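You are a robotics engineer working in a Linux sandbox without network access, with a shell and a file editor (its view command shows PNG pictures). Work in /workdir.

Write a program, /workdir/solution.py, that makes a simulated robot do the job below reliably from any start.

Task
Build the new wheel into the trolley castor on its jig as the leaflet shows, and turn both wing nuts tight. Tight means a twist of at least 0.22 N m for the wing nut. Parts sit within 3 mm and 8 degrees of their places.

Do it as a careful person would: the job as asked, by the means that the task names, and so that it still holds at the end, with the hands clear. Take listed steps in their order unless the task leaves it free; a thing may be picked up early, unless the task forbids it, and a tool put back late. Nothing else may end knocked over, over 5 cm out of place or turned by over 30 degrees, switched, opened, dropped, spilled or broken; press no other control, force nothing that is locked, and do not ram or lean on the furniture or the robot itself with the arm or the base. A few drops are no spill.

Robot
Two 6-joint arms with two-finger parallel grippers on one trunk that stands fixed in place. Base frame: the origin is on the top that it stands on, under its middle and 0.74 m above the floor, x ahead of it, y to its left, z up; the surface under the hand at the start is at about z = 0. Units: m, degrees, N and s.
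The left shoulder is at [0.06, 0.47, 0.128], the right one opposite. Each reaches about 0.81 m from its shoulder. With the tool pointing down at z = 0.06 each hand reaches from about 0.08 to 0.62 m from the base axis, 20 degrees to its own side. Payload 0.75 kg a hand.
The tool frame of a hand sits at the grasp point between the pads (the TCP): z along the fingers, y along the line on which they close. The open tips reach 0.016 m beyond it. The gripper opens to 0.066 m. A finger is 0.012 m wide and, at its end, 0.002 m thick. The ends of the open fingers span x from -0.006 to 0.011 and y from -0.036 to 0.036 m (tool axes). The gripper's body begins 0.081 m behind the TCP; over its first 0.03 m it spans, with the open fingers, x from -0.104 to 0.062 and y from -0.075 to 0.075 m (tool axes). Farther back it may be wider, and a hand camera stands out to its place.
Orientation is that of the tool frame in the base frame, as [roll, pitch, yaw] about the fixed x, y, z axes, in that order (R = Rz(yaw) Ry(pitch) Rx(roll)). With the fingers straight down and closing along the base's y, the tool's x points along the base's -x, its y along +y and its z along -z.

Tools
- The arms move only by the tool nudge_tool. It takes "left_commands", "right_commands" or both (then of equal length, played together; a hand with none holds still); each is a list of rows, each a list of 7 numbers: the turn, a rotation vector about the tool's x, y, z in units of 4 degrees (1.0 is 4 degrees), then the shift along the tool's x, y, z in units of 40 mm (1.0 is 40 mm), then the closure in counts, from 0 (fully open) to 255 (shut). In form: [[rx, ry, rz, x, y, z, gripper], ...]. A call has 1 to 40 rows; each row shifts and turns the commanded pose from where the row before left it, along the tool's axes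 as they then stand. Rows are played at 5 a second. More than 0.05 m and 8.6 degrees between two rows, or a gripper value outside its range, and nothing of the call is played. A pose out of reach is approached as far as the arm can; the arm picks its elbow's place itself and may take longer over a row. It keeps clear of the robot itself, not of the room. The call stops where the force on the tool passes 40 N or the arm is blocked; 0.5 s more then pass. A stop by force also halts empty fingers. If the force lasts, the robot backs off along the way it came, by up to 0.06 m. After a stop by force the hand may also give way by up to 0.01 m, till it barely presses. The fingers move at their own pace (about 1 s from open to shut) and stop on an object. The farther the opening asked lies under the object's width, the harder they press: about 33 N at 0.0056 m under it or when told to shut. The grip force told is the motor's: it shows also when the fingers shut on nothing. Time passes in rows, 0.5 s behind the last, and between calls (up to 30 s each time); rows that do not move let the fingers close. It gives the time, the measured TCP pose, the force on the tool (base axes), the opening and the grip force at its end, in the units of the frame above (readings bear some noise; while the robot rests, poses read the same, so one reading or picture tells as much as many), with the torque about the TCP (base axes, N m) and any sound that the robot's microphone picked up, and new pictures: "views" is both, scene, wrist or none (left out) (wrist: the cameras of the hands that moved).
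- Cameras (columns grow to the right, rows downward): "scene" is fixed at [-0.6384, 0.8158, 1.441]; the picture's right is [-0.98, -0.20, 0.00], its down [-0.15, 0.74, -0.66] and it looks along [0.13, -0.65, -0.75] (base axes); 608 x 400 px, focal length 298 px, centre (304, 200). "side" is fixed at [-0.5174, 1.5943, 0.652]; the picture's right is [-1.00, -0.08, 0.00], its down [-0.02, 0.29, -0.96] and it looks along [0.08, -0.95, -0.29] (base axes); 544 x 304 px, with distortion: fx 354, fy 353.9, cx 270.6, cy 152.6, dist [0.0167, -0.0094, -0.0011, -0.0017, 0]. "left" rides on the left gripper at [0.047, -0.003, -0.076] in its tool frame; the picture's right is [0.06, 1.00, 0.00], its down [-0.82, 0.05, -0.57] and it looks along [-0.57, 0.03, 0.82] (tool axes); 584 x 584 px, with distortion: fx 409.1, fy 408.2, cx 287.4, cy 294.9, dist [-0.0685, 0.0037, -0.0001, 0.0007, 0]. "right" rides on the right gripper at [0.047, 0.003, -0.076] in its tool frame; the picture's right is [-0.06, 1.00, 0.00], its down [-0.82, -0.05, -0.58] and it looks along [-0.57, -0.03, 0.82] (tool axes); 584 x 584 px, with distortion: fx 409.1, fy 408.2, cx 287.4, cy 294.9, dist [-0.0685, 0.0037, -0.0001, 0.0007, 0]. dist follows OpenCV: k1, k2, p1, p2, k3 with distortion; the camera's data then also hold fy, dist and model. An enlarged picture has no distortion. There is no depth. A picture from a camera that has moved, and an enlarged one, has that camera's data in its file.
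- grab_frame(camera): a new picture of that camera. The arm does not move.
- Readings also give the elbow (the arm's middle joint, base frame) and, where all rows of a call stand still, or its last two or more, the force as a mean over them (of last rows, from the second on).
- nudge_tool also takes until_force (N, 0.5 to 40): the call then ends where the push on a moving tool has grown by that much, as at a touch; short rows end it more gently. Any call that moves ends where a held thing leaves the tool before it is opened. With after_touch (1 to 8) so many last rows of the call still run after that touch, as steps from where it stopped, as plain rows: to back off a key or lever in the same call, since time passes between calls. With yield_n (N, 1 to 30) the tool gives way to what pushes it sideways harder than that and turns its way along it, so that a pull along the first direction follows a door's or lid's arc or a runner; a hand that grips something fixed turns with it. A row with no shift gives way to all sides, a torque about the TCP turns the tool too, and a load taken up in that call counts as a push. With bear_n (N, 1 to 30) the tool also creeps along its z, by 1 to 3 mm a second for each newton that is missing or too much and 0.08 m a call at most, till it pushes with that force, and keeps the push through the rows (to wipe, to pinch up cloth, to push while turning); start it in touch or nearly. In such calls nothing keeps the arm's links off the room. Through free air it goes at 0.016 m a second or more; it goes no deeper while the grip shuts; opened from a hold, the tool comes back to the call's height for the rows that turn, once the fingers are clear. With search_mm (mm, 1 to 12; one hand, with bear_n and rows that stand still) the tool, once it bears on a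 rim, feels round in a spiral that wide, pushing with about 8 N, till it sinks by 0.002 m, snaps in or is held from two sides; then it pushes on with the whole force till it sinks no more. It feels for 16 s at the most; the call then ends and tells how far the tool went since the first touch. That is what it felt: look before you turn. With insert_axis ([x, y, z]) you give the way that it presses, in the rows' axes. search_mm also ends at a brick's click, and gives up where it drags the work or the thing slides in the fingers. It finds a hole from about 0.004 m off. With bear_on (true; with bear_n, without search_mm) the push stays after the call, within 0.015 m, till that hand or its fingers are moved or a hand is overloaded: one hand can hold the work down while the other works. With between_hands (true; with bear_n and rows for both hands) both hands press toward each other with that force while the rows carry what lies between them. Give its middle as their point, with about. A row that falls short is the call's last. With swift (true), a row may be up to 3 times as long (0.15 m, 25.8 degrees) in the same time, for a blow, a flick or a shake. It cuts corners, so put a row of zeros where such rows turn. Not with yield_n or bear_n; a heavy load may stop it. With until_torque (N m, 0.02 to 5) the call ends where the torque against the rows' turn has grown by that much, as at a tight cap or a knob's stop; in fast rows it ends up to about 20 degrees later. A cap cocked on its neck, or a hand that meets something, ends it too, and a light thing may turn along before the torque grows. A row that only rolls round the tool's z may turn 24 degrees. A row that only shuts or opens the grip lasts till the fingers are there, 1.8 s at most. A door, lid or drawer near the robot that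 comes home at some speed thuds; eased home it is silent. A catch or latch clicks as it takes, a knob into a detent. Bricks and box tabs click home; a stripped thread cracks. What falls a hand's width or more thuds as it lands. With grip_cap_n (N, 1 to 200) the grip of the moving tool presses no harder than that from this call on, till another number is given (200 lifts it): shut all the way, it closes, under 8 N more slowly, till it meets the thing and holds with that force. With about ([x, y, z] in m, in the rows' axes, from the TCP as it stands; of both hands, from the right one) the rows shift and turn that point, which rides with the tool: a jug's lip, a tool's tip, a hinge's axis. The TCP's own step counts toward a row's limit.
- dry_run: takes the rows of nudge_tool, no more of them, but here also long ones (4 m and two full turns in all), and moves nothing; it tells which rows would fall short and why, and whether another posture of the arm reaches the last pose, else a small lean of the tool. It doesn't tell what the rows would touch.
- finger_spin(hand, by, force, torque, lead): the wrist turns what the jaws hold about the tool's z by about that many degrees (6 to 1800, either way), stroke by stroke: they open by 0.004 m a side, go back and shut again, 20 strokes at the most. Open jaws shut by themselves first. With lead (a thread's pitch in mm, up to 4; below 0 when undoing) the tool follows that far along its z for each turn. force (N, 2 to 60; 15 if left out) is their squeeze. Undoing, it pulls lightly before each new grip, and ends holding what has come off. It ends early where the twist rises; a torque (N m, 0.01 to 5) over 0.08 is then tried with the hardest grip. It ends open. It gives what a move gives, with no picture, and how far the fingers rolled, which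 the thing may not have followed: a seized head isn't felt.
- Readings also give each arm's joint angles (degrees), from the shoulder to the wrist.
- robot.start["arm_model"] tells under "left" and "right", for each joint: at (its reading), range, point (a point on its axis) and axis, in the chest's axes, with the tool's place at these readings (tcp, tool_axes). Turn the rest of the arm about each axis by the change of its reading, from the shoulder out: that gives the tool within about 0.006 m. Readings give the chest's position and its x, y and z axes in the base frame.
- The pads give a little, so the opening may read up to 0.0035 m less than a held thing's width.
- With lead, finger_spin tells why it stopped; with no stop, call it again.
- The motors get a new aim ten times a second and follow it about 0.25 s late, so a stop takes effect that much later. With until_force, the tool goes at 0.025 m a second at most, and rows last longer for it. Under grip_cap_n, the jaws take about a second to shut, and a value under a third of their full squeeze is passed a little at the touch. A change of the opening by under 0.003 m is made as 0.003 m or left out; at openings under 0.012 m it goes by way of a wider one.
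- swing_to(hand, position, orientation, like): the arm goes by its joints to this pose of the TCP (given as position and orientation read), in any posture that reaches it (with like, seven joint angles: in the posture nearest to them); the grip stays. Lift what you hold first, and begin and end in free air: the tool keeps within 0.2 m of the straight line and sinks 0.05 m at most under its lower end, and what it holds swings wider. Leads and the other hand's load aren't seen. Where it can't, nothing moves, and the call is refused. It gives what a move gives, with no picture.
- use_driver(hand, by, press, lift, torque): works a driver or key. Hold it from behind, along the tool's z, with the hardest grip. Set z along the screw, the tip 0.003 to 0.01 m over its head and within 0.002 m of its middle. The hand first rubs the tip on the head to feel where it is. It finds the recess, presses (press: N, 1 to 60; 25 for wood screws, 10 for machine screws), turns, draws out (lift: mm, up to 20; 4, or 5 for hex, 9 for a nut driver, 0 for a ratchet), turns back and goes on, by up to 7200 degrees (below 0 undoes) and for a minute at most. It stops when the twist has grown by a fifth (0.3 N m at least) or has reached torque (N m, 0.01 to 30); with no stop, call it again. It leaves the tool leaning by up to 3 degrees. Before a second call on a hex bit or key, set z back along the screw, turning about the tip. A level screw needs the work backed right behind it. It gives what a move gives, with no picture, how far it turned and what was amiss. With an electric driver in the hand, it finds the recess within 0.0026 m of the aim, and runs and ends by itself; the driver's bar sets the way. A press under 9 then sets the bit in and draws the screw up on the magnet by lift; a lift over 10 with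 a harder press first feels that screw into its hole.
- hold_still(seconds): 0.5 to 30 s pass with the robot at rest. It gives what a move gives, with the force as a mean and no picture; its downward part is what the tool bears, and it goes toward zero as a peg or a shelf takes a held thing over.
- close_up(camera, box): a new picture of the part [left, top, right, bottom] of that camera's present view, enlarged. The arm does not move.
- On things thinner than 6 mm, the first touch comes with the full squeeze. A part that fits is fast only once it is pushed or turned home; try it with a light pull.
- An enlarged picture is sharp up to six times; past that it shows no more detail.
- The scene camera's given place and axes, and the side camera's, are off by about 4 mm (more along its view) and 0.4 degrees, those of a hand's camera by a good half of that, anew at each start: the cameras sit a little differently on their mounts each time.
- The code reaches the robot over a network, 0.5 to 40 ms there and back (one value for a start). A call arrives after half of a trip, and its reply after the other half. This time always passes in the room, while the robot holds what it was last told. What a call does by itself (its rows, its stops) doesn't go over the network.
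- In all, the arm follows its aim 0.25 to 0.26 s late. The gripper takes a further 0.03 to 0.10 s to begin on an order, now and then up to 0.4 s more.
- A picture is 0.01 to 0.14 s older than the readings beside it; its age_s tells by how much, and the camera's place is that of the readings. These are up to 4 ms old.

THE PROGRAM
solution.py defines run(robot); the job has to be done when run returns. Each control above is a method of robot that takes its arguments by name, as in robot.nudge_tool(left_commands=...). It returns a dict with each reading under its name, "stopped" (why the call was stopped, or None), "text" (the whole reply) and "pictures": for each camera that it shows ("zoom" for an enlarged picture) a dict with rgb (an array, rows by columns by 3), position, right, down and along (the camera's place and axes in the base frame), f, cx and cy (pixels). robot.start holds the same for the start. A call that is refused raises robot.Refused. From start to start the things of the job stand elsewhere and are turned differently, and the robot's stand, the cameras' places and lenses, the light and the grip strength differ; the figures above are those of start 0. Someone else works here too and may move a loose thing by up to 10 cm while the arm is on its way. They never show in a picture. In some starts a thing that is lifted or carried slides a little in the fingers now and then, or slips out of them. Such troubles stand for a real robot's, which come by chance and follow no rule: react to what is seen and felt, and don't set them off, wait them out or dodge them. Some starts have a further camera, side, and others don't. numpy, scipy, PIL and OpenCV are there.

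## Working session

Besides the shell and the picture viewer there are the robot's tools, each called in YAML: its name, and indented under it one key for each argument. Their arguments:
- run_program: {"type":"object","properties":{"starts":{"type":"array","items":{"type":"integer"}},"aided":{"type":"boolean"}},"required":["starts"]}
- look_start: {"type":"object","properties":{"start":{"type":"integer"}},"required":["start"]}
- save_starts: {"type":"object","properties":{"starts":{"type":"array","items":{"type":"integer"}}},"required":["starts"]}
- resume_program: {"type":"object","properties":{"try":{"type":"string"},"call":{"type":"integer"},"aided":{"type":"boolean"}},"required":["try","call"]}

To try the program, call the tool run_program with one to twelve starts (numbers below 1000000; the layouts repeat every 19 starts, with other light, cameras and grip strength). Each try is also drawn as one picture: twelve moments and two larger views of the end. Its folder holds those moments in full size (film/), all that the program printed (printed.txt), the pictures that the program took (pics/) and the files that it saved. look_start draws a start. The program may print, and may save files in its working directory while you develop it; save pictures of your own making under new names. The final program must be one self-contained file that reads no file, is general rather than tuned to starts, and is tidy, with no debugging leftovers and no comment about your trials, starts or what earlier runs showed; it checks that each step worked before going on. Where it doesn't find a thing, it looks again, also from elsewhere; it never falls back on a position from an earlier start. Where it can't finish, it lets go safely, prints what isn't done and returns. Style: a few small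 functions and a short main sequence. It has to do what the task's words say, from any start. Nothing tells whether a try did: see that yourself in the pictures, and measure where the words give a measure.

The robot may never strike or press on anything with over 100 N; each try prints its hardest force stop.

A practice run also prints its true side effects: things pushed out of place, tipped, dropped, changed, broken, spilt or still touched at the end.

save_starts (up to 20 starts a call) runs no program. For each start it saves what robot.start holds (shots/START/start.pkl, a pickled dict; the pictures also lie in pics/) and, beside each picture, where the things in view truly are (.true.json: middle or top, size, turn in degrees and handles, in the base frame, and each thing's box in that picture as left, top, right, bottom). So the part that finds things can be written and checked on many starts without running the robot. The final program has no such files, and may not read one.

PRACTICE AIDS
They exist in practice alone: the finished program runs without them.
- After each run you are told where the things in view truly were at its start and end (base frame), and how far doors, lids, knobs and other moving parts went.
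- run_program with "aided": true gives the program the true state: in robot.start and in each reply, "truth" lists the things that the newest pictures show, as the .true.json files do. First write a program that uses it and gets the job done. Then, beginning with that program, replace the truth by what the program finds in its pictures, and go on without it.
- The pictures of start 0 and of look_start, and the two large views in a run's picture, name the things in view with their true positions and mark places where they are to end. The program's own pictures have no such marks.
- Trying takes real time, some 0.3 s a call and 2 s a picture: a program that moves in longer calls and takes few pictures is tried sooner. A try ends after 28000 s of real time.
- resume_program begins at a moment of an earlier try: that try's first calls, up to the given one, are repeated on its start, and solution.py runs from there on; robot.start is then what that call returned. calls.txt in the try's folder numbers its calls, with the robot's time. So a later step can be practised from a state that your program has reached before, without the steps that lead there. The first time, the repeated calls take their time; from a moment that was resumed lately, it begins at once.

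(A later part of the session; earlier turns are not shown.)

```bash
cd /workdir; python3 -c "
import json,pickle
for s in range(19):
    d=pickle.load(open(f'shots/{s}/start.pkl','rb'))
    print('---',s, d['left_position'], d['right_position'], list(d['pictures'].keys()), d['chest position'])
    t=json.load(open(f'shots/{s}/pics/000_scene.true.json'))
    for th in t['things']:
        print('   ',th['name'],th['centre'],th['size'],th['yaw'],th['tilt'],th['foot_top_z'], {k:v for k,v in th.items() if k not in ('name','centre','size','yaw','tilt','foot_top_z','box')} or '')
"
```

```text
--- 0 [0.3181, 0.1509, 0.2222] [0.3255, -0.1344, 0.2444] ['scene', 'right', 'left', 'side'] [0.0, 0.0001, 0.1279]
    castor fork [0.273, 0.055, 0.041] [0.22, 0.1, 0.082] 137.0 0 [0.0, 0.082] 
    thread guard [0.235, 0.331, 0.019] [0.058, 0.058, 0.006] 88.0 0 [0.016, 0.022] 
    thread guard [0.233, 0.241, 0.019] [0.058, 0.058, 0.006] 88.0 0 [0.016, 0.022] 
    ball bearing [0.326, 0.348, 0.02] [0.022, 0.021, 0.007] 88.0 0 [0.016, 0.023] 
    ball bearing [0.322, 0.218, 0.02] [0.022, 0.021, 0.007] 88.0 0 [0.016, 0.023] 
    brass spacer [0.383, 0.388, 0.007] [0.014, 0.013, 0.012] -61.0 90 [-0.002, 0.015] 
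    new trolley wheel [0.321, -0.183, 0.027] [0.096, 0.096, 0.026] 91.0 0 [0.014, 0.04] 
    fork side plate [0.318, -0.303, 0.026] [0.101, 0.036, 0.012] 1.0 0 [0.02, 0.032] 
    hub parts board [0.279, 0.285, 0.01] [0.19, 0.17, 0.02] -92.0 0 [0.0, 0.02] 
    castor leaflet [0.513, 0.035, 0.133] [0.42, 0.193, 0.265] -88.0 0 [0.0, 0.265] 
    wheel board [0.292, -0.239, 0.01] [0.24, 0.18, 0.02] -89.0 0 [0.0, 0.02] 
--- 1 [0.3464, 0.0639, 0.2212] [0.291, -0.1999, 0.3099] ['scene', 'right', 'left', 'side'] [-0.0, 0.0001, 0.128]
    castor fork [0.253, -0.038, 0.041] [0.22, 0.1, 0.082] -153.0 0 [0.0, 0.082] 
    thread guard [0.229, 0.251, 0.019] [0.058, 0.058, 0.006] 92.0 0 [0.016, 0.022] 
    thread guard [0.233, 0.161, 0.019] [0.058, 0.058, 0.006] 92.0 0 [0.016, 0.022] 
    ball bearing [0.324, 0.145, 0.02] [0.022, 0.021, 0.007] 92.0 0 [0.016, 0.023] 
    new trolley wheel [0.301, -0.245, 0.027] [0.096, 0.096, 0.026] 89.0 0 [0.014, 0.04] 
    fork side plate [0.295, -0.365, 0.026] [0.101, 0.036, 0.012] -1.0 0 [0.02, 0.032] 
    castor leaflet [0.502, -0.028, 0.133] [0.42, 0.193, 0.265] -91.0 0 [0.0, 0.265] 
    hub parts board [0.276, 0.208, 0.01] [0.19, 0.17, 0.02] -88.0 0 [0.0, 0.02] 
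    wheel board [0.271, -0.3, 0.01] [0.24, 0.18, 0.02] -91.0 0 [0.0, 0.02] 
--- 2 [0.3156, 0.1572, 0.2225] [0.3126, -0.1634, 0.2234] ['scene', 'right', 'left', 'side'] [0.0, -0.0001, 0.1279]
    castor fork [0.21, 0.028, 0.041] [0.22, 0.1, 0.082] 77.0 0 [0.0, 0.082] 
    thread guard [0.178, 0.308, 0.019] [0.058, 0.058, 0.006] 96.0 0 [0.016, 0.022] 
    thread guard [0.188, 0.219, 0.019] [0.058, 0.058, 0.006] 96.0 0 [0.016, 0.022] 
    ball bearing [0.266, 0.338, 0.02] [0.022, 0.021, 0.007] 96.0 0 [0.016, 0.023] 
    ball bearing [0.279, 0.208, 0.02] [0.022, 0.021, 0.007] 96.0 0 [0.016, 0.023] 
    brass spacer [0.245, 0.384, 0.007] [0.014, 0.013, 0.012] -179.0 90 [0.0, 0.013] 
    new trolley wheel [0.31, -0.191, 0.027] [0.096, 0.096, 0.026] 96.0 0 [0.014, 0.04] 
    fork side plate [0.318, -0.311, 0.026] [0.101, 0.036, 0.012] 6.0 0 [0.02, 0.032] 
    wing nut [0.153, -0.356, 0.01] [0.038, 0.017, 0.02] 120.0 0 [0.0, 0.02] 
    wheel board [0.286, -0.248, 0.01] [0.24, 0.18, 0.02] -84.0 0 [0.0, 0.02] 
    castor leaflet [0.486, 0.029, 0.133] [0.42, 0.193, 0.265] -86.0 0 [0.0, 0.265] 
    hub parts board [0.228, 0.268, 0.01] [0.19, 0.17, 0.02] -84.0 0 [0.0, 0.02] 
--- 3 [0.298, 0.1901, 0.2574] [0.3354, -0.1082, 0.222] ['scene', 'right', 'left', 'side'] [-0.0001, 0.0001, 0.1279]
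    castor fork [0.275, 0.05, 0.041] [0.22, 0.1, 0.082] 40.0 0 [0.0, 0.082] 
    thread guard [0.239, 0.342, 0.019] [0.058, 0.058, 0.006] 100.0 0 [0.016, 0.022] 
    thread guard [0.255, 0.254, 0.019] [0.058, 0.058, 0.006] 100.0 0 [0.016, 0.022] 
    ball bearing [0.324, 0.378, 0.02] [0.022, 0.021, 0.007] 100.0 0 [0.016, 0.023] 
    ball bearing [0.347, 0.25, 0.02] [0.022, 0.021, 0.007] 100.0 0 [0.016, 0.023] 
    brass spacer [0.366, 0.366, 0.014] [0.014, 0.013, 0.012] -78.0 0 [0.008, 0.02] 
    new trolley wheel [0.305, -0.162, 0.027] [0.096, 0.096, 0.026] 89.0 0 [0.014, 0.04] 
    fork side plate [0.298, -0.282, 0.026] [0.101, 0.036, 0.012] -1.0 0 [0.02, 0.032] 
    wheel board [0.274, -0.217, 0.01] [0.24, 0.18, 0.02] -91.0 0 [0.0, 0.02] 
    castor leaflet [0.504, 0.054, 0.133] [0.42, 0.193, 0.265] -91.0 0 [0.0, 0.265] 
    hub parts board [0.291, 0.306, 0.01] [0.19, 0.17, 0.02] -80.0 0 [0.0, 0.02] 
--- 4 [0.4154, 0.3552, 0.2227] [0.2841, -0.0519, 0.2699] ['scene', 'right', 'left', 'side'] [-0.0, 0.0001, 0.1281]
    castor fork [0.241, 0.092, 0.041] [0.22, 0.1, 0.082] -150.0 0 [0.0, 0.082] 
    thread guard [0.211, 0.37, 0.019] [0.058, 0.058, 0.006] 91.0 0 [0.016, 0.022] 
    thread guard [0.214, 0.28, 0.019] [0.058, 0.058, 0.006] 91.0 0 [0.016, 0.022] 
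    ball bearing [0.301, 0.392, 0.02] [0.022, 0.021, 0.007] 91.0 0 [0.016, 0.023] 
    ball bearing [0.304, 0.262, 0.02] [0.022, 0.021, 0.007] 91.0 0 [0.016, 0.023] 
    brass spacer [0.276, 0.315, 0.014] [0.014, 0.013, 0.012] 69.0 0 [0.008, 0.02] 
    new trolley wheel [0.303, -0.138, 0.027] [0.096, 0.096, 0.026] 91.0 0 [0.014, 0.04] 
    fork side plate [0.301, -0.258, 0.026] [0.101, 0.036, 0.012] 1.0 0 [0.02, 0.032] 
    flat washer [0.212, -0.1, 0.017] [0.022, 0.021, 0.002] 91.0 0 [0.016, 0.018] 
    flat washer [0.214, -0.155, 0.017] [0.022, 0.021, 0.002] 91.0 0 [0.016, 0.018] 
    wing nut [0.159, -0.118, 0.01] [0.038, 0.017, 0.02] 7.0 0 [0.0, 0.02] 
    wing nut [0.161, -0.195, 0.01] [0.038, 0.017, 0.02] 9.0 0 [0.0, 0.02] 
    castor leaflet [0.491, 0.173, 0.133] [0.42, 0.193, 0.265] -86.0 0 [0.0, 0.265] 
    hub parts board [0.257, 0.326, 0.01] [0.19, 0.17, 0.02] -89.0 0 [0.0, 0.02] 
    wheel board [0.275, -0.193, 0.01] [0.24, 0.18, 0.02] -89.0 0 [0.0, 0.02] 
--- 5 [0.3273, 0.1311, 0.2227] [0.3211, -0.1436, 0.222] ['scene', 'right', 'left', 'side'] [-0.0, -0.0001, 0.1281]
    castor fork [0.209, 0.03, 0.041] [0.22, 0.1, 0.082] -138.0 0 [0.0, 0.082] 
    thread guard [0.163, 0.288, 0.019] [0.058, 0.058, 0.006] 95.0 0 [0.016, 0.022] 
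    thread guard [0.171, 0.198, 0.019] [0.058, 0.058, 0.006] 95.0 0 [0.016, 0.022] 
    ball bearing [0.262, 0.186, 0.02] [0.022, 0.021, 0.007] 95.0 0 [0.016, 0.023] 
    brass spacer [0.299, 0.178, 0.014] [0.014, 0.013, 0.012] -91.0 0 [0.008, 0.02] 
    new trolley wheel [0.287, -0.213, 0.027] [0.096, 0.096, 0.026] 95.0 0 [0.014, 0.04] 
    fork side plate [0.293, -0.333, 0.026] [0.101, 0.036, 0.012] 5.0 0 [0.02, 0.032] 
    castor leaflet [0.456, 0.047, 0.133] [0.42, 0.193, 0.265] -89.0 0 [0.0, 0.265] 
    wheel board [0.262, -0.271, 0.01] [0.24, 0.18, 0.02] -85.0 0 [0.0, 0.02] 
    hub parts board [0.212, 0.247, 0.01] [0.19, 0.17, 0.02] -85.0 0 [0.0, 0.02] 
--- 6 [0.3674, 0.261, 0.2232] [0.289, -0.0102, 0.2213] ['scene', 'right', 'left', 'side'] [-0.0001, -0.0, 0.1281]
    castor fork [0.224, 0.156, 0.041] [0.22, 0.1, 0.082] -175.0 0 [0.0, 0.082] 
    thread guard [0.217, 0.362, 0.019] [0.058, 0.058, 0.006] 94.0 0 [0.016, 0.022] 
    thread guard [0.223, 0.272, 0.019] [0.058, 0.058, 0.006] 94.0 0 [0.016, 0.022] 
    ball bearing [0.305, 0.388, 0.02] [0.022, 0.021, 0.007] 94.0 0 [0.016, 0.023] 
    ball bearing [0.314, 0.259, 0.02] [0.022, 0.021, 0.007] 94.0 0 [0.016, 0.023] 
    brass spacer [0.35, 0.43, 0.007] [0.014, 0.013, 0.012] -27.0 90 [-0.003, 0.016] 
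    new trolley wheel [0.31, -0.177, 0.025] [0.096, 0.096, 0.026] -5.0 4 [0.007, 0.042] 
    fork side plate [0.335, -0.261, 0.026] [0.101, 0.036, 0.012] 4.0 0 [0.02, 0.032] 
    flat washer [0.239, -0.107, 0.017] [0.022, 0.021, 0.002] 94.0 0 [0.016, 0.018] 
    flat washer [0.243, -0.162, 0.017] [0.022, 0.021, 0.002] 94.0 0 [0.016, 0.018] 
    wing nut [0.198, -0.352, 0.01] [0.038, 0.017, 0.02] 40.0 0 [0.0, 0.02] 
    wing nut [0.17, -0.201, 0.01] [0.038, 0.017, 0.02] -60.0 0 [0.0, 0.02] 
    hub parts board [0.265, 0.32, 0.01] [0.19, 0.17, 0.02] -86.0 0 [0.0, 0.02] 
    castor leaflet [0.504, 0.015, 0.133] [0.42, 0.193, 0.265] -83.0 0 [0.0, 0.265] 
    wheel board [0.305, -0.198, 0.01] [0.24, 0.18, 0.02] -86.0 0 [0.0, 0.02] 
--- 7 [0.326, 0.1338, 0.2224] [0.3591, -0.2111, 0.2219] ['scene', 'right', 'left', 'side'] [-0.0002, -0.0, 0.128]
    castor fork [0.283, -0.022, 0.041] [0.22, 0.1, 0.082] -5.0 0 [0.0, 0.082] 
    thread guard [0.255, 0.337, 0.019] [0.058, 0.058, 0.006] 87.0 0 [0.016, 0.022] 
    thread guard [0.251, 0.247, 0.019] [0.058, 0.058, 0.006] 87.0 0 [0.016, 0.022] 
    ball bearing [0.346, 0.352, 0.02] [0.022, 0.021, 0.007] 87.0 0 [0.016, 0.023] 
    ball bearing [0.34, 0.222, 0.02] [0.022, 0.021, 0.007] 87.0 0 [0.016, 0.023] 
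    brass spacer [0.378, 0.333, 0.014] [0.014, 0.013, 0.012] -27.0 0 [0.008, 0.02] 
    new trolley wheel [0.311, -0.177, 0.027] [0.096, 0.096, 0.026] 87.0 0 [0.014, 0.04] 
    fork side plate [0.3, -0.296, 0.026] [0.101, 0.036, 0.012] -3.0 0 [0.02, 0.032] 
    flat washer [0.223, -0.132, 0.017] [0.022, 0.021, 0.002] 87.0 0 [0.016, 0.018] 
    flat washer [0.22, -0.187, 0.017] [0.022, 0.021, 0.002] 87.0 0 [0.016, 0.018] 
    wing nut [0.163, -0.215, 0.01] [0.038, 0.017, 0.02] -170.0 0 [0.0, 0.02] 
    wing nut [0.138, -0.335, 0.01] [0.038, 0.017, 0.02] -93.0 0 [0.0, 0.02] 
    wheel board [0.278, -0.23, 0.01] [0.24, 0.18, 0.02] -93.0 0 [0.0, 0.02] 
    castor leaflet [0.519, 0.055, 0.133] [0.42, 0.193, 0.265] -92.0 0 [0.0, 0.265] 
    hub parts board [0.298, 0.289, 0.01] [0.19, 0.17, 0.02] -93.0 0 [0.0, 0.02] 
    shelf divider [0.272, 0.182, -0.214] [0.084, 0.003, 0.056] -93.0 0 [-0.242, -0.186] 
--- 8 [0.3166, 0.1567, 0.271] [0.3262, -0.133, 0.2226] ['scene', 'right', 'left', 'side'] [-0.0, -0.0, 0.1281]
    castor fork [0.227, 0.049, 0.041] [0.22, 0.1, 0.082] -23.0 0 [0.0, 0.082] 
    thread guard [0.18, 0.34, 0.019] [0.058, 0.058, 0.006] 93.0 0 [0.016, 0.022] 
    thread guard [0.185, 0.25, 0.019] [0.058, 0.058, 0.006] 93.0 0 [0.016, 0.022] 
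    ball bearing [0.269, 0.365, 0.02] [0.022, 0.021, 0.007] 93.0 0 [0.016, 0.023] 
    ball bearing [0.276, 0.235, 0.02] [0.022, 0.021, 0.007] 93.0 0 [0.016, 0.023] 
    brass spacer [0.314, 0.26, 0.014] [0.014, 0.013, 0.012] 134.0 0 [0.008, 0.02] 
    new trolley wheel [0.29, -0.165, 0.027] [0.096, 0.096, 0.026] 93.0 0 [0.014, 0.04] 
    fork side plate [0.292, -0.285, 0.026] [0.101, 0.036, 0.012] 3.0 0 [0.02, 0.032] 
    wheel board [0.263, -0.221, 0.01] [0.24, 0.18, 0.02] -87.0 0 [0.0, 0.02] 
    castor leaflet [0.476, 0.055, 0.133] [0.42, 0.193, 0.265] -86.0 0 [0.0, 0.265] 
    hub parts board [0.228, 0.297, 0.01] [0.19, 0.17, 0.02] -87.0 0 [0.0, 0.02] 
--- 9 [0.3368, 0.1028, 0.2213] [0.2939, -0.1958, 0.2596] ['scene', 'right', 'left', 'side'] [-0.0001, 0.0002, 0.128]
    castor fork [0.228, -0.007, 0.041] [0.22, 0.1, 0.082] -86.0 0 [0.0, 0.082] 
    thread guard [0.189, 0.271, 0.019] [0.058, 0.058, 0.006] 95.0 0 [0.016, 0.022] 
    thread guard [0.197, 0.182, 0.019] [0.058, 0.058, 0.006] 95.0 0 [0.016, 0.022] 
    ball bearing [0.288, 0.17, 0.02] [0.022, 0.021, 0.007] 95.0 0 [0.016, 0.023] 
    brass spacer [0.321, 0.23, 0.014] [0.014, 0.013, 0.012] -168.0 0 [0.008, 0.02] 
    new trolley wheel [0.309, -0.217, 0.027] [0.096, 0.096, 0.026] 94.0 0 [0.014, 0.04] 
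    fork side plate [0.312, -0.337, 0.026] [0.101, 0.036, 0.012] 4.0 0 [0.02, 0.032] 
    flat washer [0.216, -0.183, 0.017] [0.022, 0.021, 0.002] 94.0 0 [0.016, 0.018] 
    flat washer [0.22, -0.238, 0.017] [0.022, 0.021, 0.002] 94.0 0 [0.016, 0.018] 
    castor leaflet [0.485, 0.01, 0.133] [0.42, 0.193, 0.265] -89.0 0 [0.0, 0.265] 
    wheel board [0.283, -0.274, 0.01] [0.24, 0.18, 0.02] -86.0 0 [0.0, 0.02] 
    hub parts board [0.238, 0.23, 0.01] [0.19, 0.17, 0.02] -85.0 0 [0.0, 0.02] 
--- 10 [0.3512, 0.0324, 0.2215] [0.2889, -0.2034, 0.2711] ['scene', 'right', 'left', 'side'] [0.0002, -0.0001, 0.128]
    castor fork [0.237, -0.085, 0.041] [0.22, 0.1, 0.082] -177.0 0 [0.0, 0.082] 
    thread guard [0.198, 0.283, 0.019] [0.058, 0.058, 0.006] 97.0 0 [0.016, 0.022] 
    thread guard [0.208, 0.193, 0.019] [0.058, 0.058, 0.006] 97.0 0 [0.016, 0.022] 
    ball bearing [0.3, 0.184, 0.02] [0.022, 0.021, 0.007] 97.0 0 [0.016, 0.023] 
    new trolley wheel [0.315, -0.216, 0.027] [0.096, 0.096, 0.026] 94.0 0 [0.014, 0.04] 
    fork side plate [0.319, -0.336, 0.026] [0.101, 0.036, 0.012] 4.0 0 [0.02, 0.032] 
    flat washer [0.226, -0.237, 0.017] [0.022, 0.021, 0.002] 94.0 0 [0.016, 0.018] 
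    castor leaflet [0.502, 0.032, 0.133] [0.42, 0.193, 0.265] -86.0 0 [0.0, 0.265] 
    wheel board [0.289, -0.273, 0.01] [0.24, 0.18, 0.02] -86.0 0 [0.0, 0.02] 
    hub parts board [0.248, 0.243, 0.01] [0.19, 0.17, 0.02] -83.0 0 [0.0, 0.02] 
--- 11 [0.3538, 0.2216, 0.2228] [0.2809, -0.0638, 0.268] ['scene', 'right', 'left', 'side'] [0.0002, 0.0001, 0.128]
    castor fork [0.212, 0.023, 0.041] [0.22, 0.1, 0.082] 1.0 0 [0.0, 0.082] 
    thread guard [0.201, 0.361, 0.019] [0.058, 0.058, 0.006] 85.0 0 [0.016, 0.022] 
    thread guard [0.193, 0.271, 0.019] [0.058, 0.058, 0.006] 85.0 0 [0.016, 0.022] 
    ball bearing [0.293, 0.372, 0.02] [0.022, 0.021, 0.007] 85.0 0 [0.016, 0.023] 
    ball bearing [0.28, 0.243, 0.02] [0.022, 0.021, 0.007] 85.0 0 [0.016, 0.023] 
    brass spacer [0.267, 0.341, 0.014] [0.014, 0.013, 0.012] 120.0 0 [0.008, 0.02] 
    new trolley wheel [0.218, -0.168, 0.026] [0.096, 0.096, 0.026] 126.0 6 [0.007, 0.045] 
    fork side plate [0.216, -0.274, 0.026] [0.101, 0.036, 0.012] -5.0 0 [0.02, 0.032] 
    flat washer [0.147, -0.106, 0.017] [0.022, 0.021, 0.002] 85.0 0 [0.016, 0.018] 
    flat washer [0.142, -0.161, 0.017] [0.022, 0.021, 0.002] 85.0 0 [0.016, 0.018] 
    wing nut [0.044, -0.242, 0.01] [0.038, 0.017, 0.02] 108.0 0 [0.0, 0.02] 
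    castor leaflet [0.453, 0.058, 0.133] [0.42, 0.193, 0.265] -94.0 0 [0.0, 0.265] 
    hub parts board [0.242, 0.312, 0.01] [0.19, 0.17, 0.02] -95.0 0 [0.0, 0.02] 
    wheel board [0.197, -0.207, 0.01] [0.24, 0.18, 0.02] -95.0 0 [0.0, 0.02] 
--- 12 [0.2909, 0.2016, 0.2713] [0.339, -0.0944, 0.2221] ['scene', 'right', 'left', 'side'] [0.0001, 0.0001, 0.128]
    castor fork [0.238, 0.106, 0.041] [0.22, 0.1, 0.082] -170.0 0 [0.0, 0.082] 
    thread guard [0.252, 0.352, 0.019] [0.058, 0.058, 0.006] 87.0 0 [0.016, 0.022] 
    thread guard [0.248, 0.263, 0.019] [0.058, 0.058, 0.006] 87.0 0 [0.016, 0.022] 
    ball bearing [0.343, 0.368, 0.02] [0.022, 0.021, 0.007] 87.0 0 [0.016, 0.023] 
    ball bearing [0.337, 0.238, 0.02] [0.022, 0.021, 0.007] 87.0 0 [0.016, 0.023] 
    brass spacer [0.308, 0.387, 0.014] [0.014, 0.013, 0.012] -10.0 0 [0.008, 0.02] 
    new trolley wheel [0.293, -0.171, 0.026] [0.096, 0.096, 0.026] -157.0 6 [0.007, 0.045] 
    fork side plate [0.3, -0.286, 0.026] [0.101, 0.036, 0.012] -2.0 0 [0.02, 0.032] 
    castor leaflet [0.51, 0.0, 0.133] [0.42, 0.193, 0.265] -95.0 0 [0.0, 0.265] 
    wheel board [0.277, -0.22, 0.01] [0.24, 0.18, 0.02] -92.0 0 [0.0, 0.02] 
    hub parts board [0.295, 0.305, 0.01] [0.19, 0.17, 0.02] -93.0 0 [0.0, 0.02] 
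--- 13 [0.3373, 0.1026, 0.2527] [0.3194, -0.1494, 0.2683] ['scene', 'right', 'left', 'side'] [0.0001, -0.0001, 0.1281]
    castor fork [0.224, -0.002, 0.041] [0.22, 0.1, 0.082] -22.0 0 [0.0, 0.082] 
    thread guard [0.217, 0.308, 0.019] [0.058, 0.058, 0.006] 88.0 0 [0.016, 0.022] 
    thread guard [0.214, 0.218, 0.019] [0.058, 0.058, 0.006] 88.0 0 [0.016, 0.022] 
    ball bearing [0.307, 0.325, 0.02] [0.022, 0.021, 0.007] 88.0 0 [0.016, 0.023] 
    ball bearing [0.303, 0.195, 0.02] [0.022, 0.021, 0.007] 88.0 0 [0.016, 0.023] 
    brass spacer [0.356, 0.299, 0.007] [0.014, 0.013, 0.012] 87.0 90 [0.0, 0.013] 
    new trolley wheel [0.297, -0.191, 0.027] [0.096, 0.096, 0.026] 91.0 0 [0.014, 0.04] 
    fork side plate [0.293, -0.311, 0.026] [0.101, 0.036, 0.012] 1.0 0 [0.02, 0.032] 
    castor leaflet [0.478, 0.062, 0.133] [0.42, 0.193, 0.265] -92.0 0 [0.0, 0.265] 
    wheel board [0.267, -0.247, 0.01] [0.24, 0.18, 0.02] -89.0 0 [0.0, 0.02] 
    hub parts board [0.26, 0.262, 0.01] [0.19, 0.17, 0.02] -92.0 0 [0.0, 0.02] 
--- 14 [0.3458, 0.0685, 0.2215] [0.3387, -0.2448, 0.2698] ['scene', 'right', 'left', 'side'] [0.0001, 0.0001, 0.128]
    castor fork [0.276, -0.023, 0.041] [0.22, 0.1, 0.082] -153.0 0 [0.0, 0.082] 
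    thread guard [0.283, 0.301, 0.019] [0.058, 0.058, 0.006] 84.0 0 [0.016, 0.022] 
    thread guard [0.273, 0.211, 0.019] [0.058, 0.058, 0.006] 84.0 0 [0.016, 0.022] 
    ball bearing [0.375, 0.31, 0.02] [0.022, 0.021, 0.007] 84.0 0 [0.016, 0.023] 
    ball bearing [0.36, 0.181, 0.02] [0.022, 0.021, 0.007] 84.0 0 [0.016, 0.023] 
    brass spacer [0.326, 0.18, 0.014] [0.014, 0.013, 0.012] -83.0 0 [0.008, 0.02] 
    new trolley wheel [0.306, -0.215, 0.027] [0.096, 0.096, 0.026] 84.0 0 [0.014, 0.04] 
    fork side plate [0.287, -0.334, 0.026] [0.101, 0.036, 0.012] -6.0 0 [0.02, 0.032] 
    wing nut [0.159, -0.231, 0.01] [0.038, 0.017, 0.02] -175.0 0 [0.0, 0.02] 
    wing nut [0.134, -0.328, 0.01] [0.038, 0.017, 0.02] 130.0 0 [0.0, 0.02] 
    castor leaflet [0.516, -0.017, 0.133] [0.42, 0.193, 0.265] -98.0 0 [0.0, 0.265] 
    wheel board [0.27, -0.267, 0.01] [0.24, 0.18, 0.02] -96.0 0 [0.0, 0.02] 
    hub parts board [0.323, 0.251, 0.01] [0.19, 0.17, 0.02] -96.0 0 [0.0, 0.02] 
--- 15 [0.3345, 0.1092, 0.2215] [0.3326, -0.1168, 0.2507] ['scene', 'right', 'left', 'side'] [0.0, -0.0, 0.1281]
    castor fork [0.276, 0.016, 0.041] [0.22, 0.1, 0.082] -59.0 0 [0.0, 0.082] 
    thread guard [0.274, 0.316, 0.019] [0.058, 0.058, 0.006] 85.0 0 [0.016, 0.022] 
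    thread guard [0.265, 0.227, 0.019] [0.058, 0.058, 0.006] 85.0 0 [0.016, 0.022] 
    ball bearing [0.365, 0.328, 0.02] [0.022, 0.021, 0.007] 85.0 0 [0.016, 0.023] 
    ball bearing [0.353, 0.198, 0.02] [0.022, 0.021, 0.007] 85.0 0 [0.016, 0.023] 
    brass spacer [0.326, 0.342, 0.014] [0.014, 0.013, 0.012] -74.0 0 [0.008, 0.02] 
    new trolley wheel [0.302, -0.196, 0.027] [0.096, 0.096, 0.026] 84.0 0 [0.014, 0.04] 
    fork side plate [0.286, -0.315, 0.026] [0.101, 0.036, 0.012] -6.0 0 [0.02, 0.032] 
    wing nut [0.111, -0.307, 0.01] [0.038, 0.017, 0.02] 77.0 0 [0.0, 0.02] 
    wing nut [0.189, -0.154, 0.018] [0.038, 0.017, 0.02] 154.0 0 [0.008, 0.028] 
    castor leaflet [0.511, -0.029, 0.133] [0.42, 0.193, 0.265] -97.0 0 [0.0, 0.265] 
    hub parts board [0.314, 0.267, 0.01] [0.19, 0.17, 0.02] -95.0 0 [0.0, 0.02] 
    wheel board [0.267, -0.248, 0.01] [0.24, 0.18, 0.02] -96.0 0 [0.0, 0.02] 
--- 16 [0.3344, 0.1103, 0.2214] [0.3116, -0.1646, 0.2223] ['scene', 'right', 'left', 'side'] [-0.0001, -0.0002, 0.1281]
    castor fork [0.267, -0.001, 0.041] [0.22, 0.1, 0.082] -15.0 0 [0.0, 0.082] 
    thread guard [0.229, 0.336, 0.019] [0.058, 0.058, 0.006] 91.0 0 [0.016, 0.022] 
    thread guard [0.23, 0.246, 0.019] [0.058, 0.058, 0.006] 91.0 0 [0.016, 0.022] 
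    ball bearing [0.32, 0.227, 0.02] [0.022, 0.021, 0.007] 91.0 0 [0.016, 0.023] 
    brass spacer [0.378, 0.298, 0.007] [0.014, 0.013, 0.012] -88.0 90 [-0.003, 0.016] 
    new trolley wheel [0.314, -0.173, 0.027] [0.096, 0.096, 0.026] 91.0 0 [0.014, 0.04] 
    fork side plate [0.31, -0.293, 0.026] [0.101, 0.036, 0.012] 1.0 0 [0.02, 0.032] 
    wheel board [0.284, -0.228, 0.01] [0.24, 0.18, 0.02] -89.0 0 [0.0, 0.02] 
    castor leaflet [0.515, 0.061, 0.133] [0.42, 0.193, 0.265] -89.0 0 [0.0, 0.265] 
    hub parts board [0.275, 0.292, 0.01] [0.19, 0.17, 0.02] -89.0 0 [0.0, 0.02] 
--- 17 [0.3226, 0.1412, 0.2225] [0.2742, -0.0896, 0.2657] ['scene', 'right', 'left', 'side'] [0.0002, 0.0001, 0.128]
    castor fork [0.152, 0.046, 0.041] [0.22, 0.1, 0.082] 83.0 0 [0.0, 0.082] 
    thread guard [0.171, 0.324, 0.019] [0.058, 0.058, 0.006] 91.0 0 [0.016, 0.022] 
    thread guard [0.172, 0.234, 0.019] [0.058, 0.058, 0.006] 91.0 0 [0.016, 0.022] 
    ball bearing [0.261, 0.345, 0.02] [0.022, 0.021, 0.007] 91.0 0 [0.016, 0.023] 
    ball bearing [0.262, 0.215, 0.02] [0.022, 0.021, 0.007] 91.0 0 [0.016, 0.023] 
    brass spacer [0.312, 0.294, 0.007] [0.014, 0.013, 0.012] -92.0 90 [-0.002, 0.015] 
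    new trolley wheel [0.256, -0.185, 0.027] [0.096, 0.096, 0.026] 91.0 0 [0.014, 0.04] 
    fork side plate [0.252, -0.305, 0.026] [0.101, 0.036, 0.012] 1.0 0 [0.02, 0.032] 
    castor leaflet [0.458, 0.022, 0.133] [0.42, 0.193, 0.265] -89.0 0 [0.0, 0.265] 
    hub parts board [0.216, 0.28, 0.01] [0.19, 0.17, 0.02] -89.0 0 [0.0, 0.02] 
    wheel board [0.227, -0.24, 0.01] [0.24, 0.18, 0.02] -89.0 0 [0.0, 0.02] 
--- 18 [0.3251, 0.1357, 0.2692] [0.334, -0.1148, 0.262] ['scene', 'right', 'left', 'side'] [-0.0001, -0.0001, 0.1281]
    castor fork [0.252, 0.021, 0.041] [0.22, 0.1, 0.082] 29.0 0 [0.0, 0.082] 
    thread guard [0.239, 0.327, 0.019] [0.058, 0.058, 0.006] 96.0 0 [0.016, 0.022] 
    thread guard [0.249, 0.238, 0.019] [0.058, 0.058, 0.006] 96.0 0 [0.016, 0.022] 
    ball bearing [0.327, 0.357, 0.02] [0.022, 0.021, 0.007] 96.0 0 [0.016, 0.023] 
    ball bearing [0.341, 0.227, 0.02] [0.022, 0.021, 0.007] 96.0 0 [0.016, 0.023] 
    brass spacer [0.321, 0.262, 0.014] [0.014, 0.013, 0.012] 10.0 0 [0.008, 0.02] 
    new trolley wheel [0.272, -0.192, 0.025] [0.096, 0.096, 0.026] 8.0 4 [0.007, 0.042] 
    fork side plate [0.295, -0.301, 0.026] [0.101, 0.036, 0.012] -2.0 0 [0.02, 0.032] 
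    wing nut [0.17, -0.22, 0.012] [0.038, 0.017, 0.02] -173.0 20 [-0.003, 0.028] 
    wing nut [0.124, -0.258, 0.01] [0.038, 0.017, 0.02] -105.0 0 [0.0, 0.02] 
    castor leaflet [0.502, 0.022, 0.133] [0.42, 0.193, 0.265] -92.0 0 [0.0, 0.265] 
    wheel board [0.272, -0.235, 0.01] [0.24, 0.18, 0.02] -92.0 0 [0.0, 0.02] 
    hub parts board [0.289, 0.287, 0.01] [0.19, 0.17, 0.02] -84.0 0 [0.0, 0.02] 
```

```bash
cd /workdir; python3 -c "
import cv2,numpy as np
ims=[]
for s in range(0,6):
    r=cv2.imread(f'shots/{s}/pics/000_right.png'); l=cv2.imread(f'shots/{s}/pics/000_left.png')
    ims.append(np.hstack([cv2.rotate(l,cv2.ROTATE_180),cv2.rotate(r,cv2.ROTATE_180)]))
cv2.imwrite('pics/a.png',np.vstack(ims[:2]))
cv2.imwrite('pics/b.png',np.vstack(ims[2:4]))
"
```

```text
(no output)
```

View /workdir/pics/a.png

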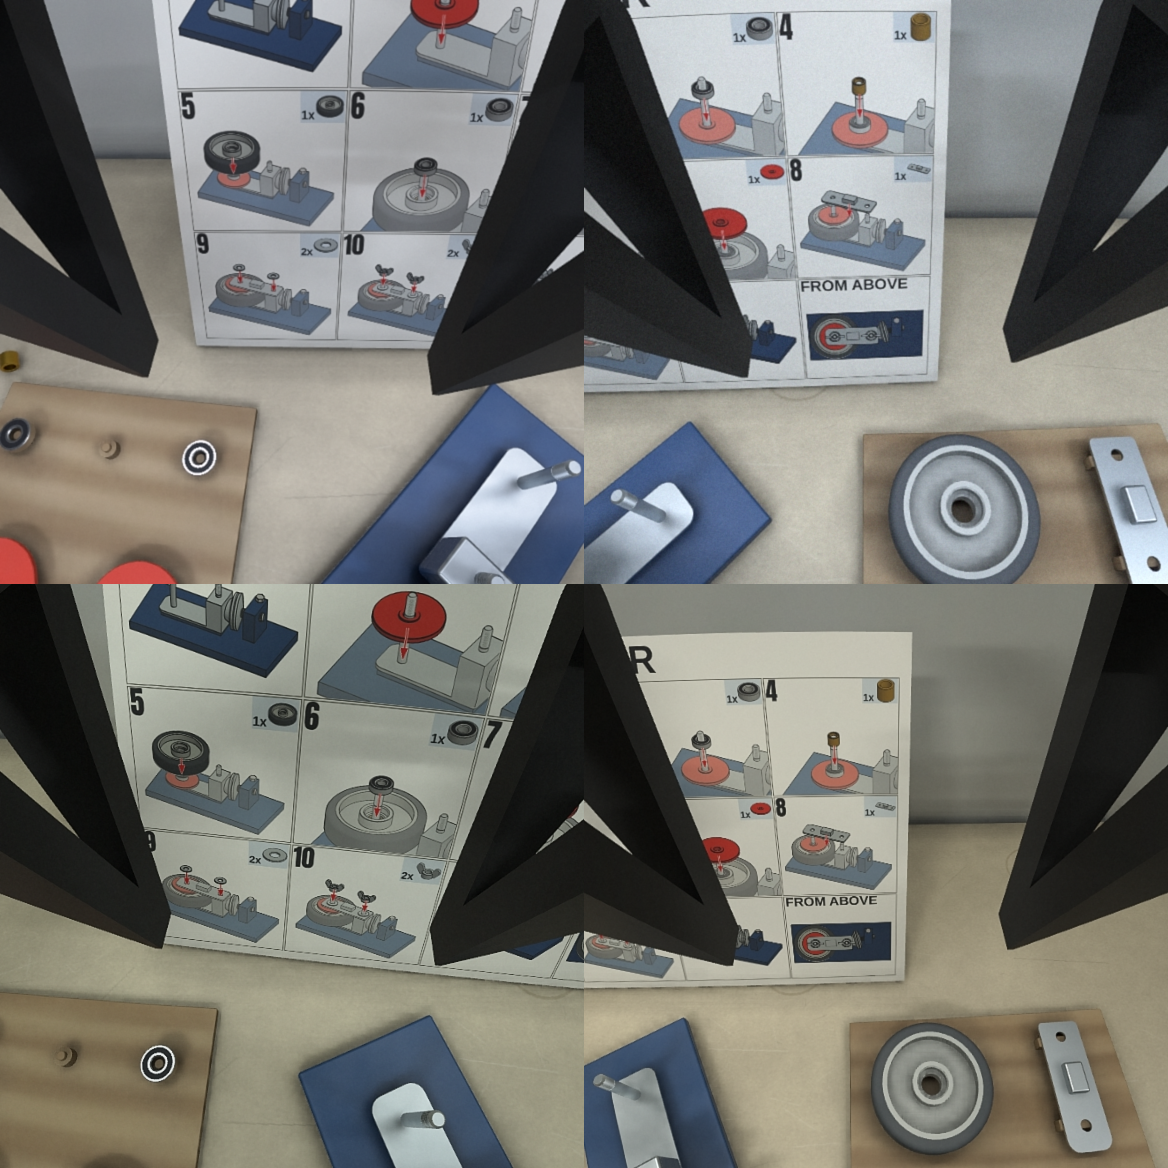

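View /workdir/pics/b.png

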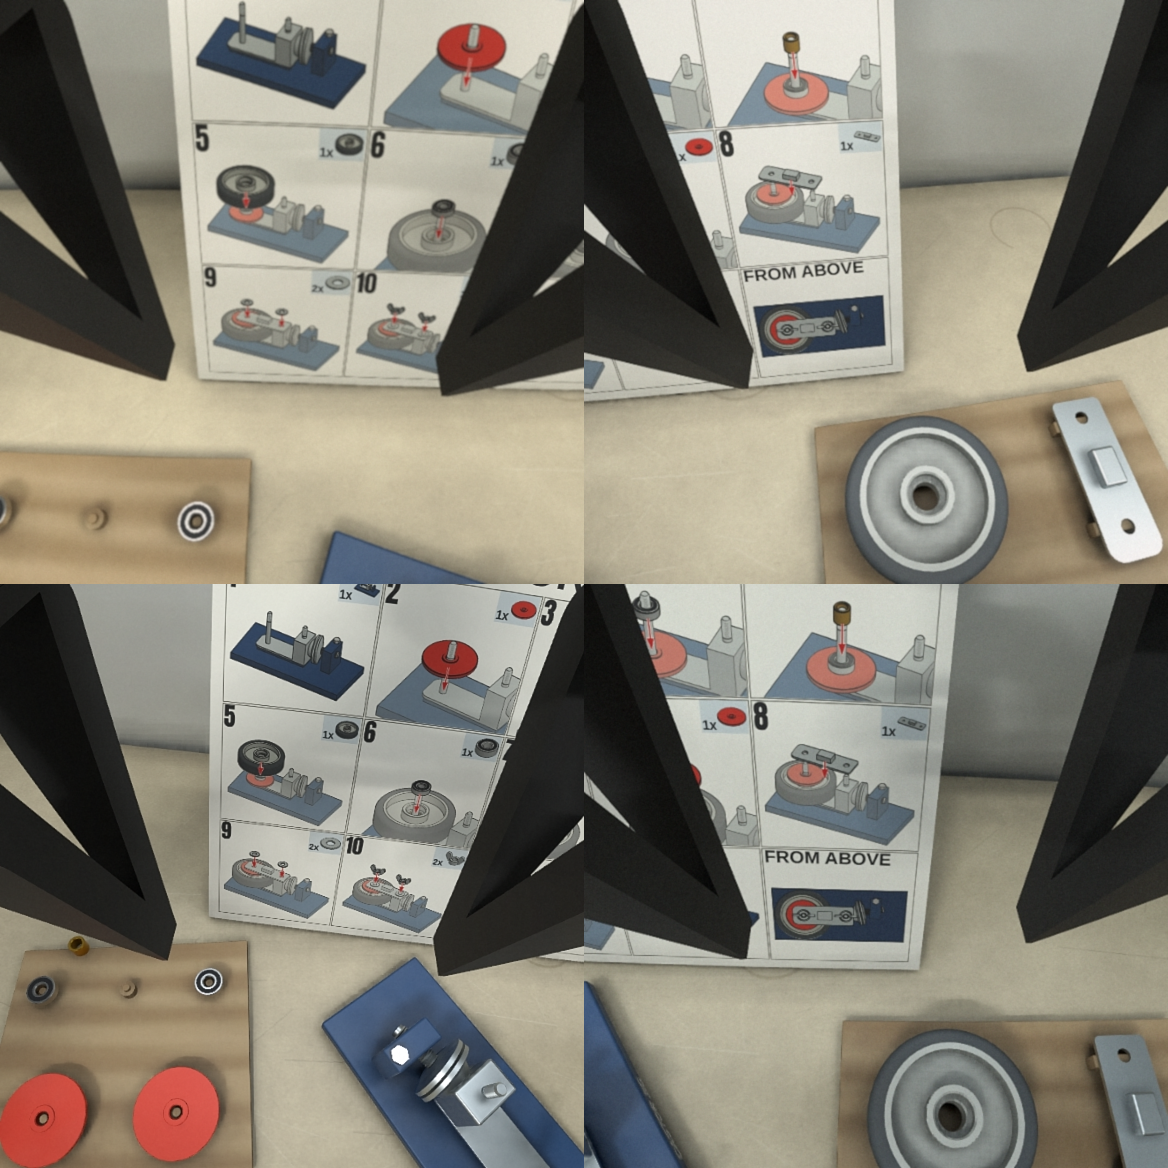

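```bash
mkdir -p /workdir/dev; cd /workdir; cat > solution.py <<'EOF'
import numpy as np, pickle
from scipy.spatial.transform import Rotation as Rot

def pose(r,h):
    return np.array(r[h+'_position']), Rot.from_euler('xyz', r[h+'_orientation'], degrees=True).as_matrix()

def rows_to(p0,R0,p1,R1,g,step=0.035,turn=7):
    rv=Rot.from_matrix(R0.T@R1).as_rotvec()
    n=max(1,int(np.ceil(max(np.linalg.norm(p1-p0)/step, np.degrees(np.linalg.norm(rv))/turn))))
    rows=[];R=R0
    for i in range(n):
        d=R.T@(p1-p0)/n
        rows.append([*(np.degrees(rv)/n/4), *(d/0.04), g])
        R=R@Rot.from_rotvec(rv/n).as_matrix()
    return [[float(x) for x in r] for r in rows]

def down(yaw=0,pitch=0):
    return Rot.from_euler('z',yaw,degrees=True).as_matrix()@Rot.from_euler('y',pitch,degrees=True).as_matrix()@np.diag([-1.,1,-1])

def run(robot):
    print([a for a in dir(robot) if not a.startswith('_')])
    r=robot.start
    log=[]
    def go(h,p,R,g=0,views='wrist'):
        nonlocal r
        p0,R0=pose(r,h)
        r=robot.nudge_tool(**{h+'_commands':rows_to(p0,R0,np.array(p),R,g)},views=views)
        print('GO',h,p,Rot.from_matrix(R).as_euler('xyz',degrees=True).round(1)); print(r['text']); log.append(r)
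    # leaflet
    go('left',[0.25,0.25,0.25],down(0,0))
    go('right',[0.27,0.03,0.27],down(0,-15))
    z=robot.close_up(camera='right',box=[140,250,440,550]); print(z['text']); print({k:v for k,v in z['pictures']['zoom'].items() if k!='rgb'}, z['pictures']['zoom']['rgb'].shape)
    go('right',[0.27,0.03,0.27],down(0,-15),g=255)
    for box in ([0,280,200,480],[150,280,350,480],[300,280,500,480],[384,280,584,480]):
        robot.close_up(camera='right',box=box)
    go('right',[0.22,0.05,0.2],down(0,25),g=255)
    go('right',[0.22,-0.24,0.2],down(0,25),g=255)
    go('right',[0.22,-0.24,0.2],down(0,25),g=0)
    go('right',[0.18,-0.24,0.2],down(0,0),g=0)
    go('left',[0.22,0.28,0.2],down(0,25),g=0)
    go('left',[0.22,0.28,0.2],down(0,0),g=0)
    for i in range(3):
        r=robot.nudge_tool(left_commands=[[0,0,0,0,0,0,0]],views='none'); print(r['text'])
    pickle.dump(log,open('log.pkl','wb'))
EOF
```

```text
(no output)
```

run_program:
  starts: [0]
  aided: true

```text
start 0: the program ran to its end; ended at 15 s after 17 calls; force stops 0; side effects: none; picture: runs/002_start0/film.png
truly, at the start (base frame, m): castor fork middle [0.273, 0.055, 0.041], turned 137.0 degrees; thread guard middle [0.235, 0.331, 0.019], turned 88.0 degrees; thread guard middle [0.233, 0.241, 0.019], turned 88.0 degrees; ball bearing middle [0.326, 0.348, 0.02], turned 88.0 degrees; ball bearing middle [0.322, 0.218, 0.02], turned 88.0 degrees; brass spacer middle [0.383, 0.388, 0.007], turned -61.0 degrees; new trolley wheel middle [0.321, -0.183, 0.027], turned 91.0 degrees; fork side plate middle [0.318, -0.303, 0.026], turned 1.0 degrees; hub parts board middle [0.279, 0.285, 0.01], turned -92.0 degrees; castor leaflet middle [0.513, 0.035, 0.133], turned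 -88.0 degrees; wheel board middle [0.292, -0.239, 0.01], turned -89.0 degrees
truly, at the end (base frame, m): castor fork middle [0.273, 0.055, 0.041], turned 137.0 degrees; thread guard middle [0.235, 0.331, 0.019], turned 88.0 degrees; thread guard middle [0.233, 0.241, 0.019], turned 88.0 degrees; ball bearing middle [0.326, 0.348, 0.02], turned 88.0 degrees; ball bearing middle [0.322, 0.218, 0.02], turned 88.0 degrees; brass spacer middle [0.383, 0.388, 0.007], turned -61.0 degrees; new trolley wheel middle [0.321, -0.183, 0.027], turned 91.0 degrees; fork side plate middle [0.318, -0.303, 0.026], turned 1.0 degrees; flat washer middle [0.23, -0.145, 0.017], turned 91.0 degrees; flat washer middle [0.231, -0.2, 0.017], turned 91.0 degrees; wing nut middle [0.159, -0.205, 0.01], turned -60.0 degrees; wing nut middle [0.148, -0.314, 0.01], turned 101.0 degrees; hub parts board middle [0.279, 0.285, 0.01], turned -92.0 degrees; wheel board middle [0.292, -0.239, 0.01], turned -89.0 degrees; castor leaflet middle [0.513, 0.035, 0.133], turned -88.0 degrees
6]
left_orientation: [179.7, -1.4, 179.9]
left_contact_force: [2.9, -4.3, 2.7]
left_mean force: [3.7, -3.68, 1.76]
left_wrist_torque: [0.06, 0.17, 0.04]
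left_grip_width: 0.0661
left_grip_force: 0.0
left_joint angles: [49.3, -19.8, 0.0, 116.5, 0.9, 84.6, 49.1]
left_elbow: [0.03, 0.505, 0.43]
right_position: [0.1797, -0.2393, 0.1995]
right_orientation: [-179.4, -0.6, -179.9]
right_contact_force: [2.7, 4.0, 2.2]
right_mean force: [2.18, 3.73, 2.15]
right_wrist_torque: [-0.1, 0.14, 0.0]
right_grip_width: 0.0661
right_grip_force: 0.1
right_joint angles: [62.3, -18.0, 0.0, 114.2, 0.3, 84.6, 62.2]
right_elbow: [0.0429, -0.5022, 0.4322]
left joints allow a turn about the tool's z of: [220.0, -120.0]
chest position: [0.0, 0.0001, 0.1279]
chest axes: [[1.0, 0.0, 0.0], [0.0, 1.0, 0.0], [0.0, 0.0, 1.0]]
t: 14.2
left_position: [0.2196, 0.2799, 0.196]
left_orientation: [179.7, -1.4, 179.9]
left_contact_force: [3.5, -3.8, 3.1]
left_mean force: [3.56, -3.54, 2.17]
left_wrist_torque: [0.03, 0.12, 0.0]
left_grip_width: 0.0661
left_grip_force: 0.0
left_joint angles: [49.3, -19.8, 0.0, 116.5, 0.9, 84.6, 49.1]
left_elbow: [0.03, 0.505, 0.43]
right_position: [0.1797, -0.2393, 0.1995]
right_orientation: [-179.4, -0.6, -179.9]
right_contact_force: [2.6, 3.9, 1.8]
right_mean force: [2.15, 3.95, 1.8]
right_wrist_torque: [-0.13, 0.13, 0.02]
right_grip_width: 0.0661
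right_grip_force: 0.1
right_joint angles: [62.3, -18.0, 0.0, 114.2, 0.3, 84.6, 62.2]
right_elbow: [0.0429, -0.5022, 0.4322]
left joints allow a turn about the tool's z of: [220.0, -120.0]
chest position: [0.0, 0.0001, 0.1279]
chest axes: [[1.0, 0.0, 0.0], [0.0, 1.0, 0.0], [0.0, 0.0, 1.0]]
t: 14.9
left_position: [0.2196, 0.2799, 0.196]
left_orientation: [179.7, -1.4, 179.9]
left_contact_force: [3.4, -3.9, 3.7]
left_mean force: [3.52, -3.63, 2.28]
left_wrist_torque: [0.05, 0.11, 0.01]
left_grip_width: 0.0661
left_grip_force: 0.0
left_joint angles: [49.3, -19.8, 0.0, 116.5, 0.9, 84.6, 49.1]
left_elbow: [0.03, 0.505, 0.43]
right_position: [0.1797, -0.2393, 0.1995]
right_orientation: [-179.4, -0.6, -179.9]
right_contact_force: [2.5, 3.4, 2.4]
right_mean force: [2.2, 4.01, 2.04]
right_wrist_torque: [-0.11, 0.14, 0.02]
right_grip_width: 0.0661
right_grip_force: 0.0
right_joint angles: [62.3, -18.0, 0.0, 114.2, 0.3, 84.6, 62.2]
right_elbow: [0.0429, -0.5022, 0.4322]
left joints allow a turn about the tool's z of: [220.0, -120.0]
chest position: [0.0, 0.0001, 0.1279]
chest axes: [[1.0, 0.0, 0.0], [0.0, 1.0, 0.0], [0.0, 0.0, 1.0]]
```

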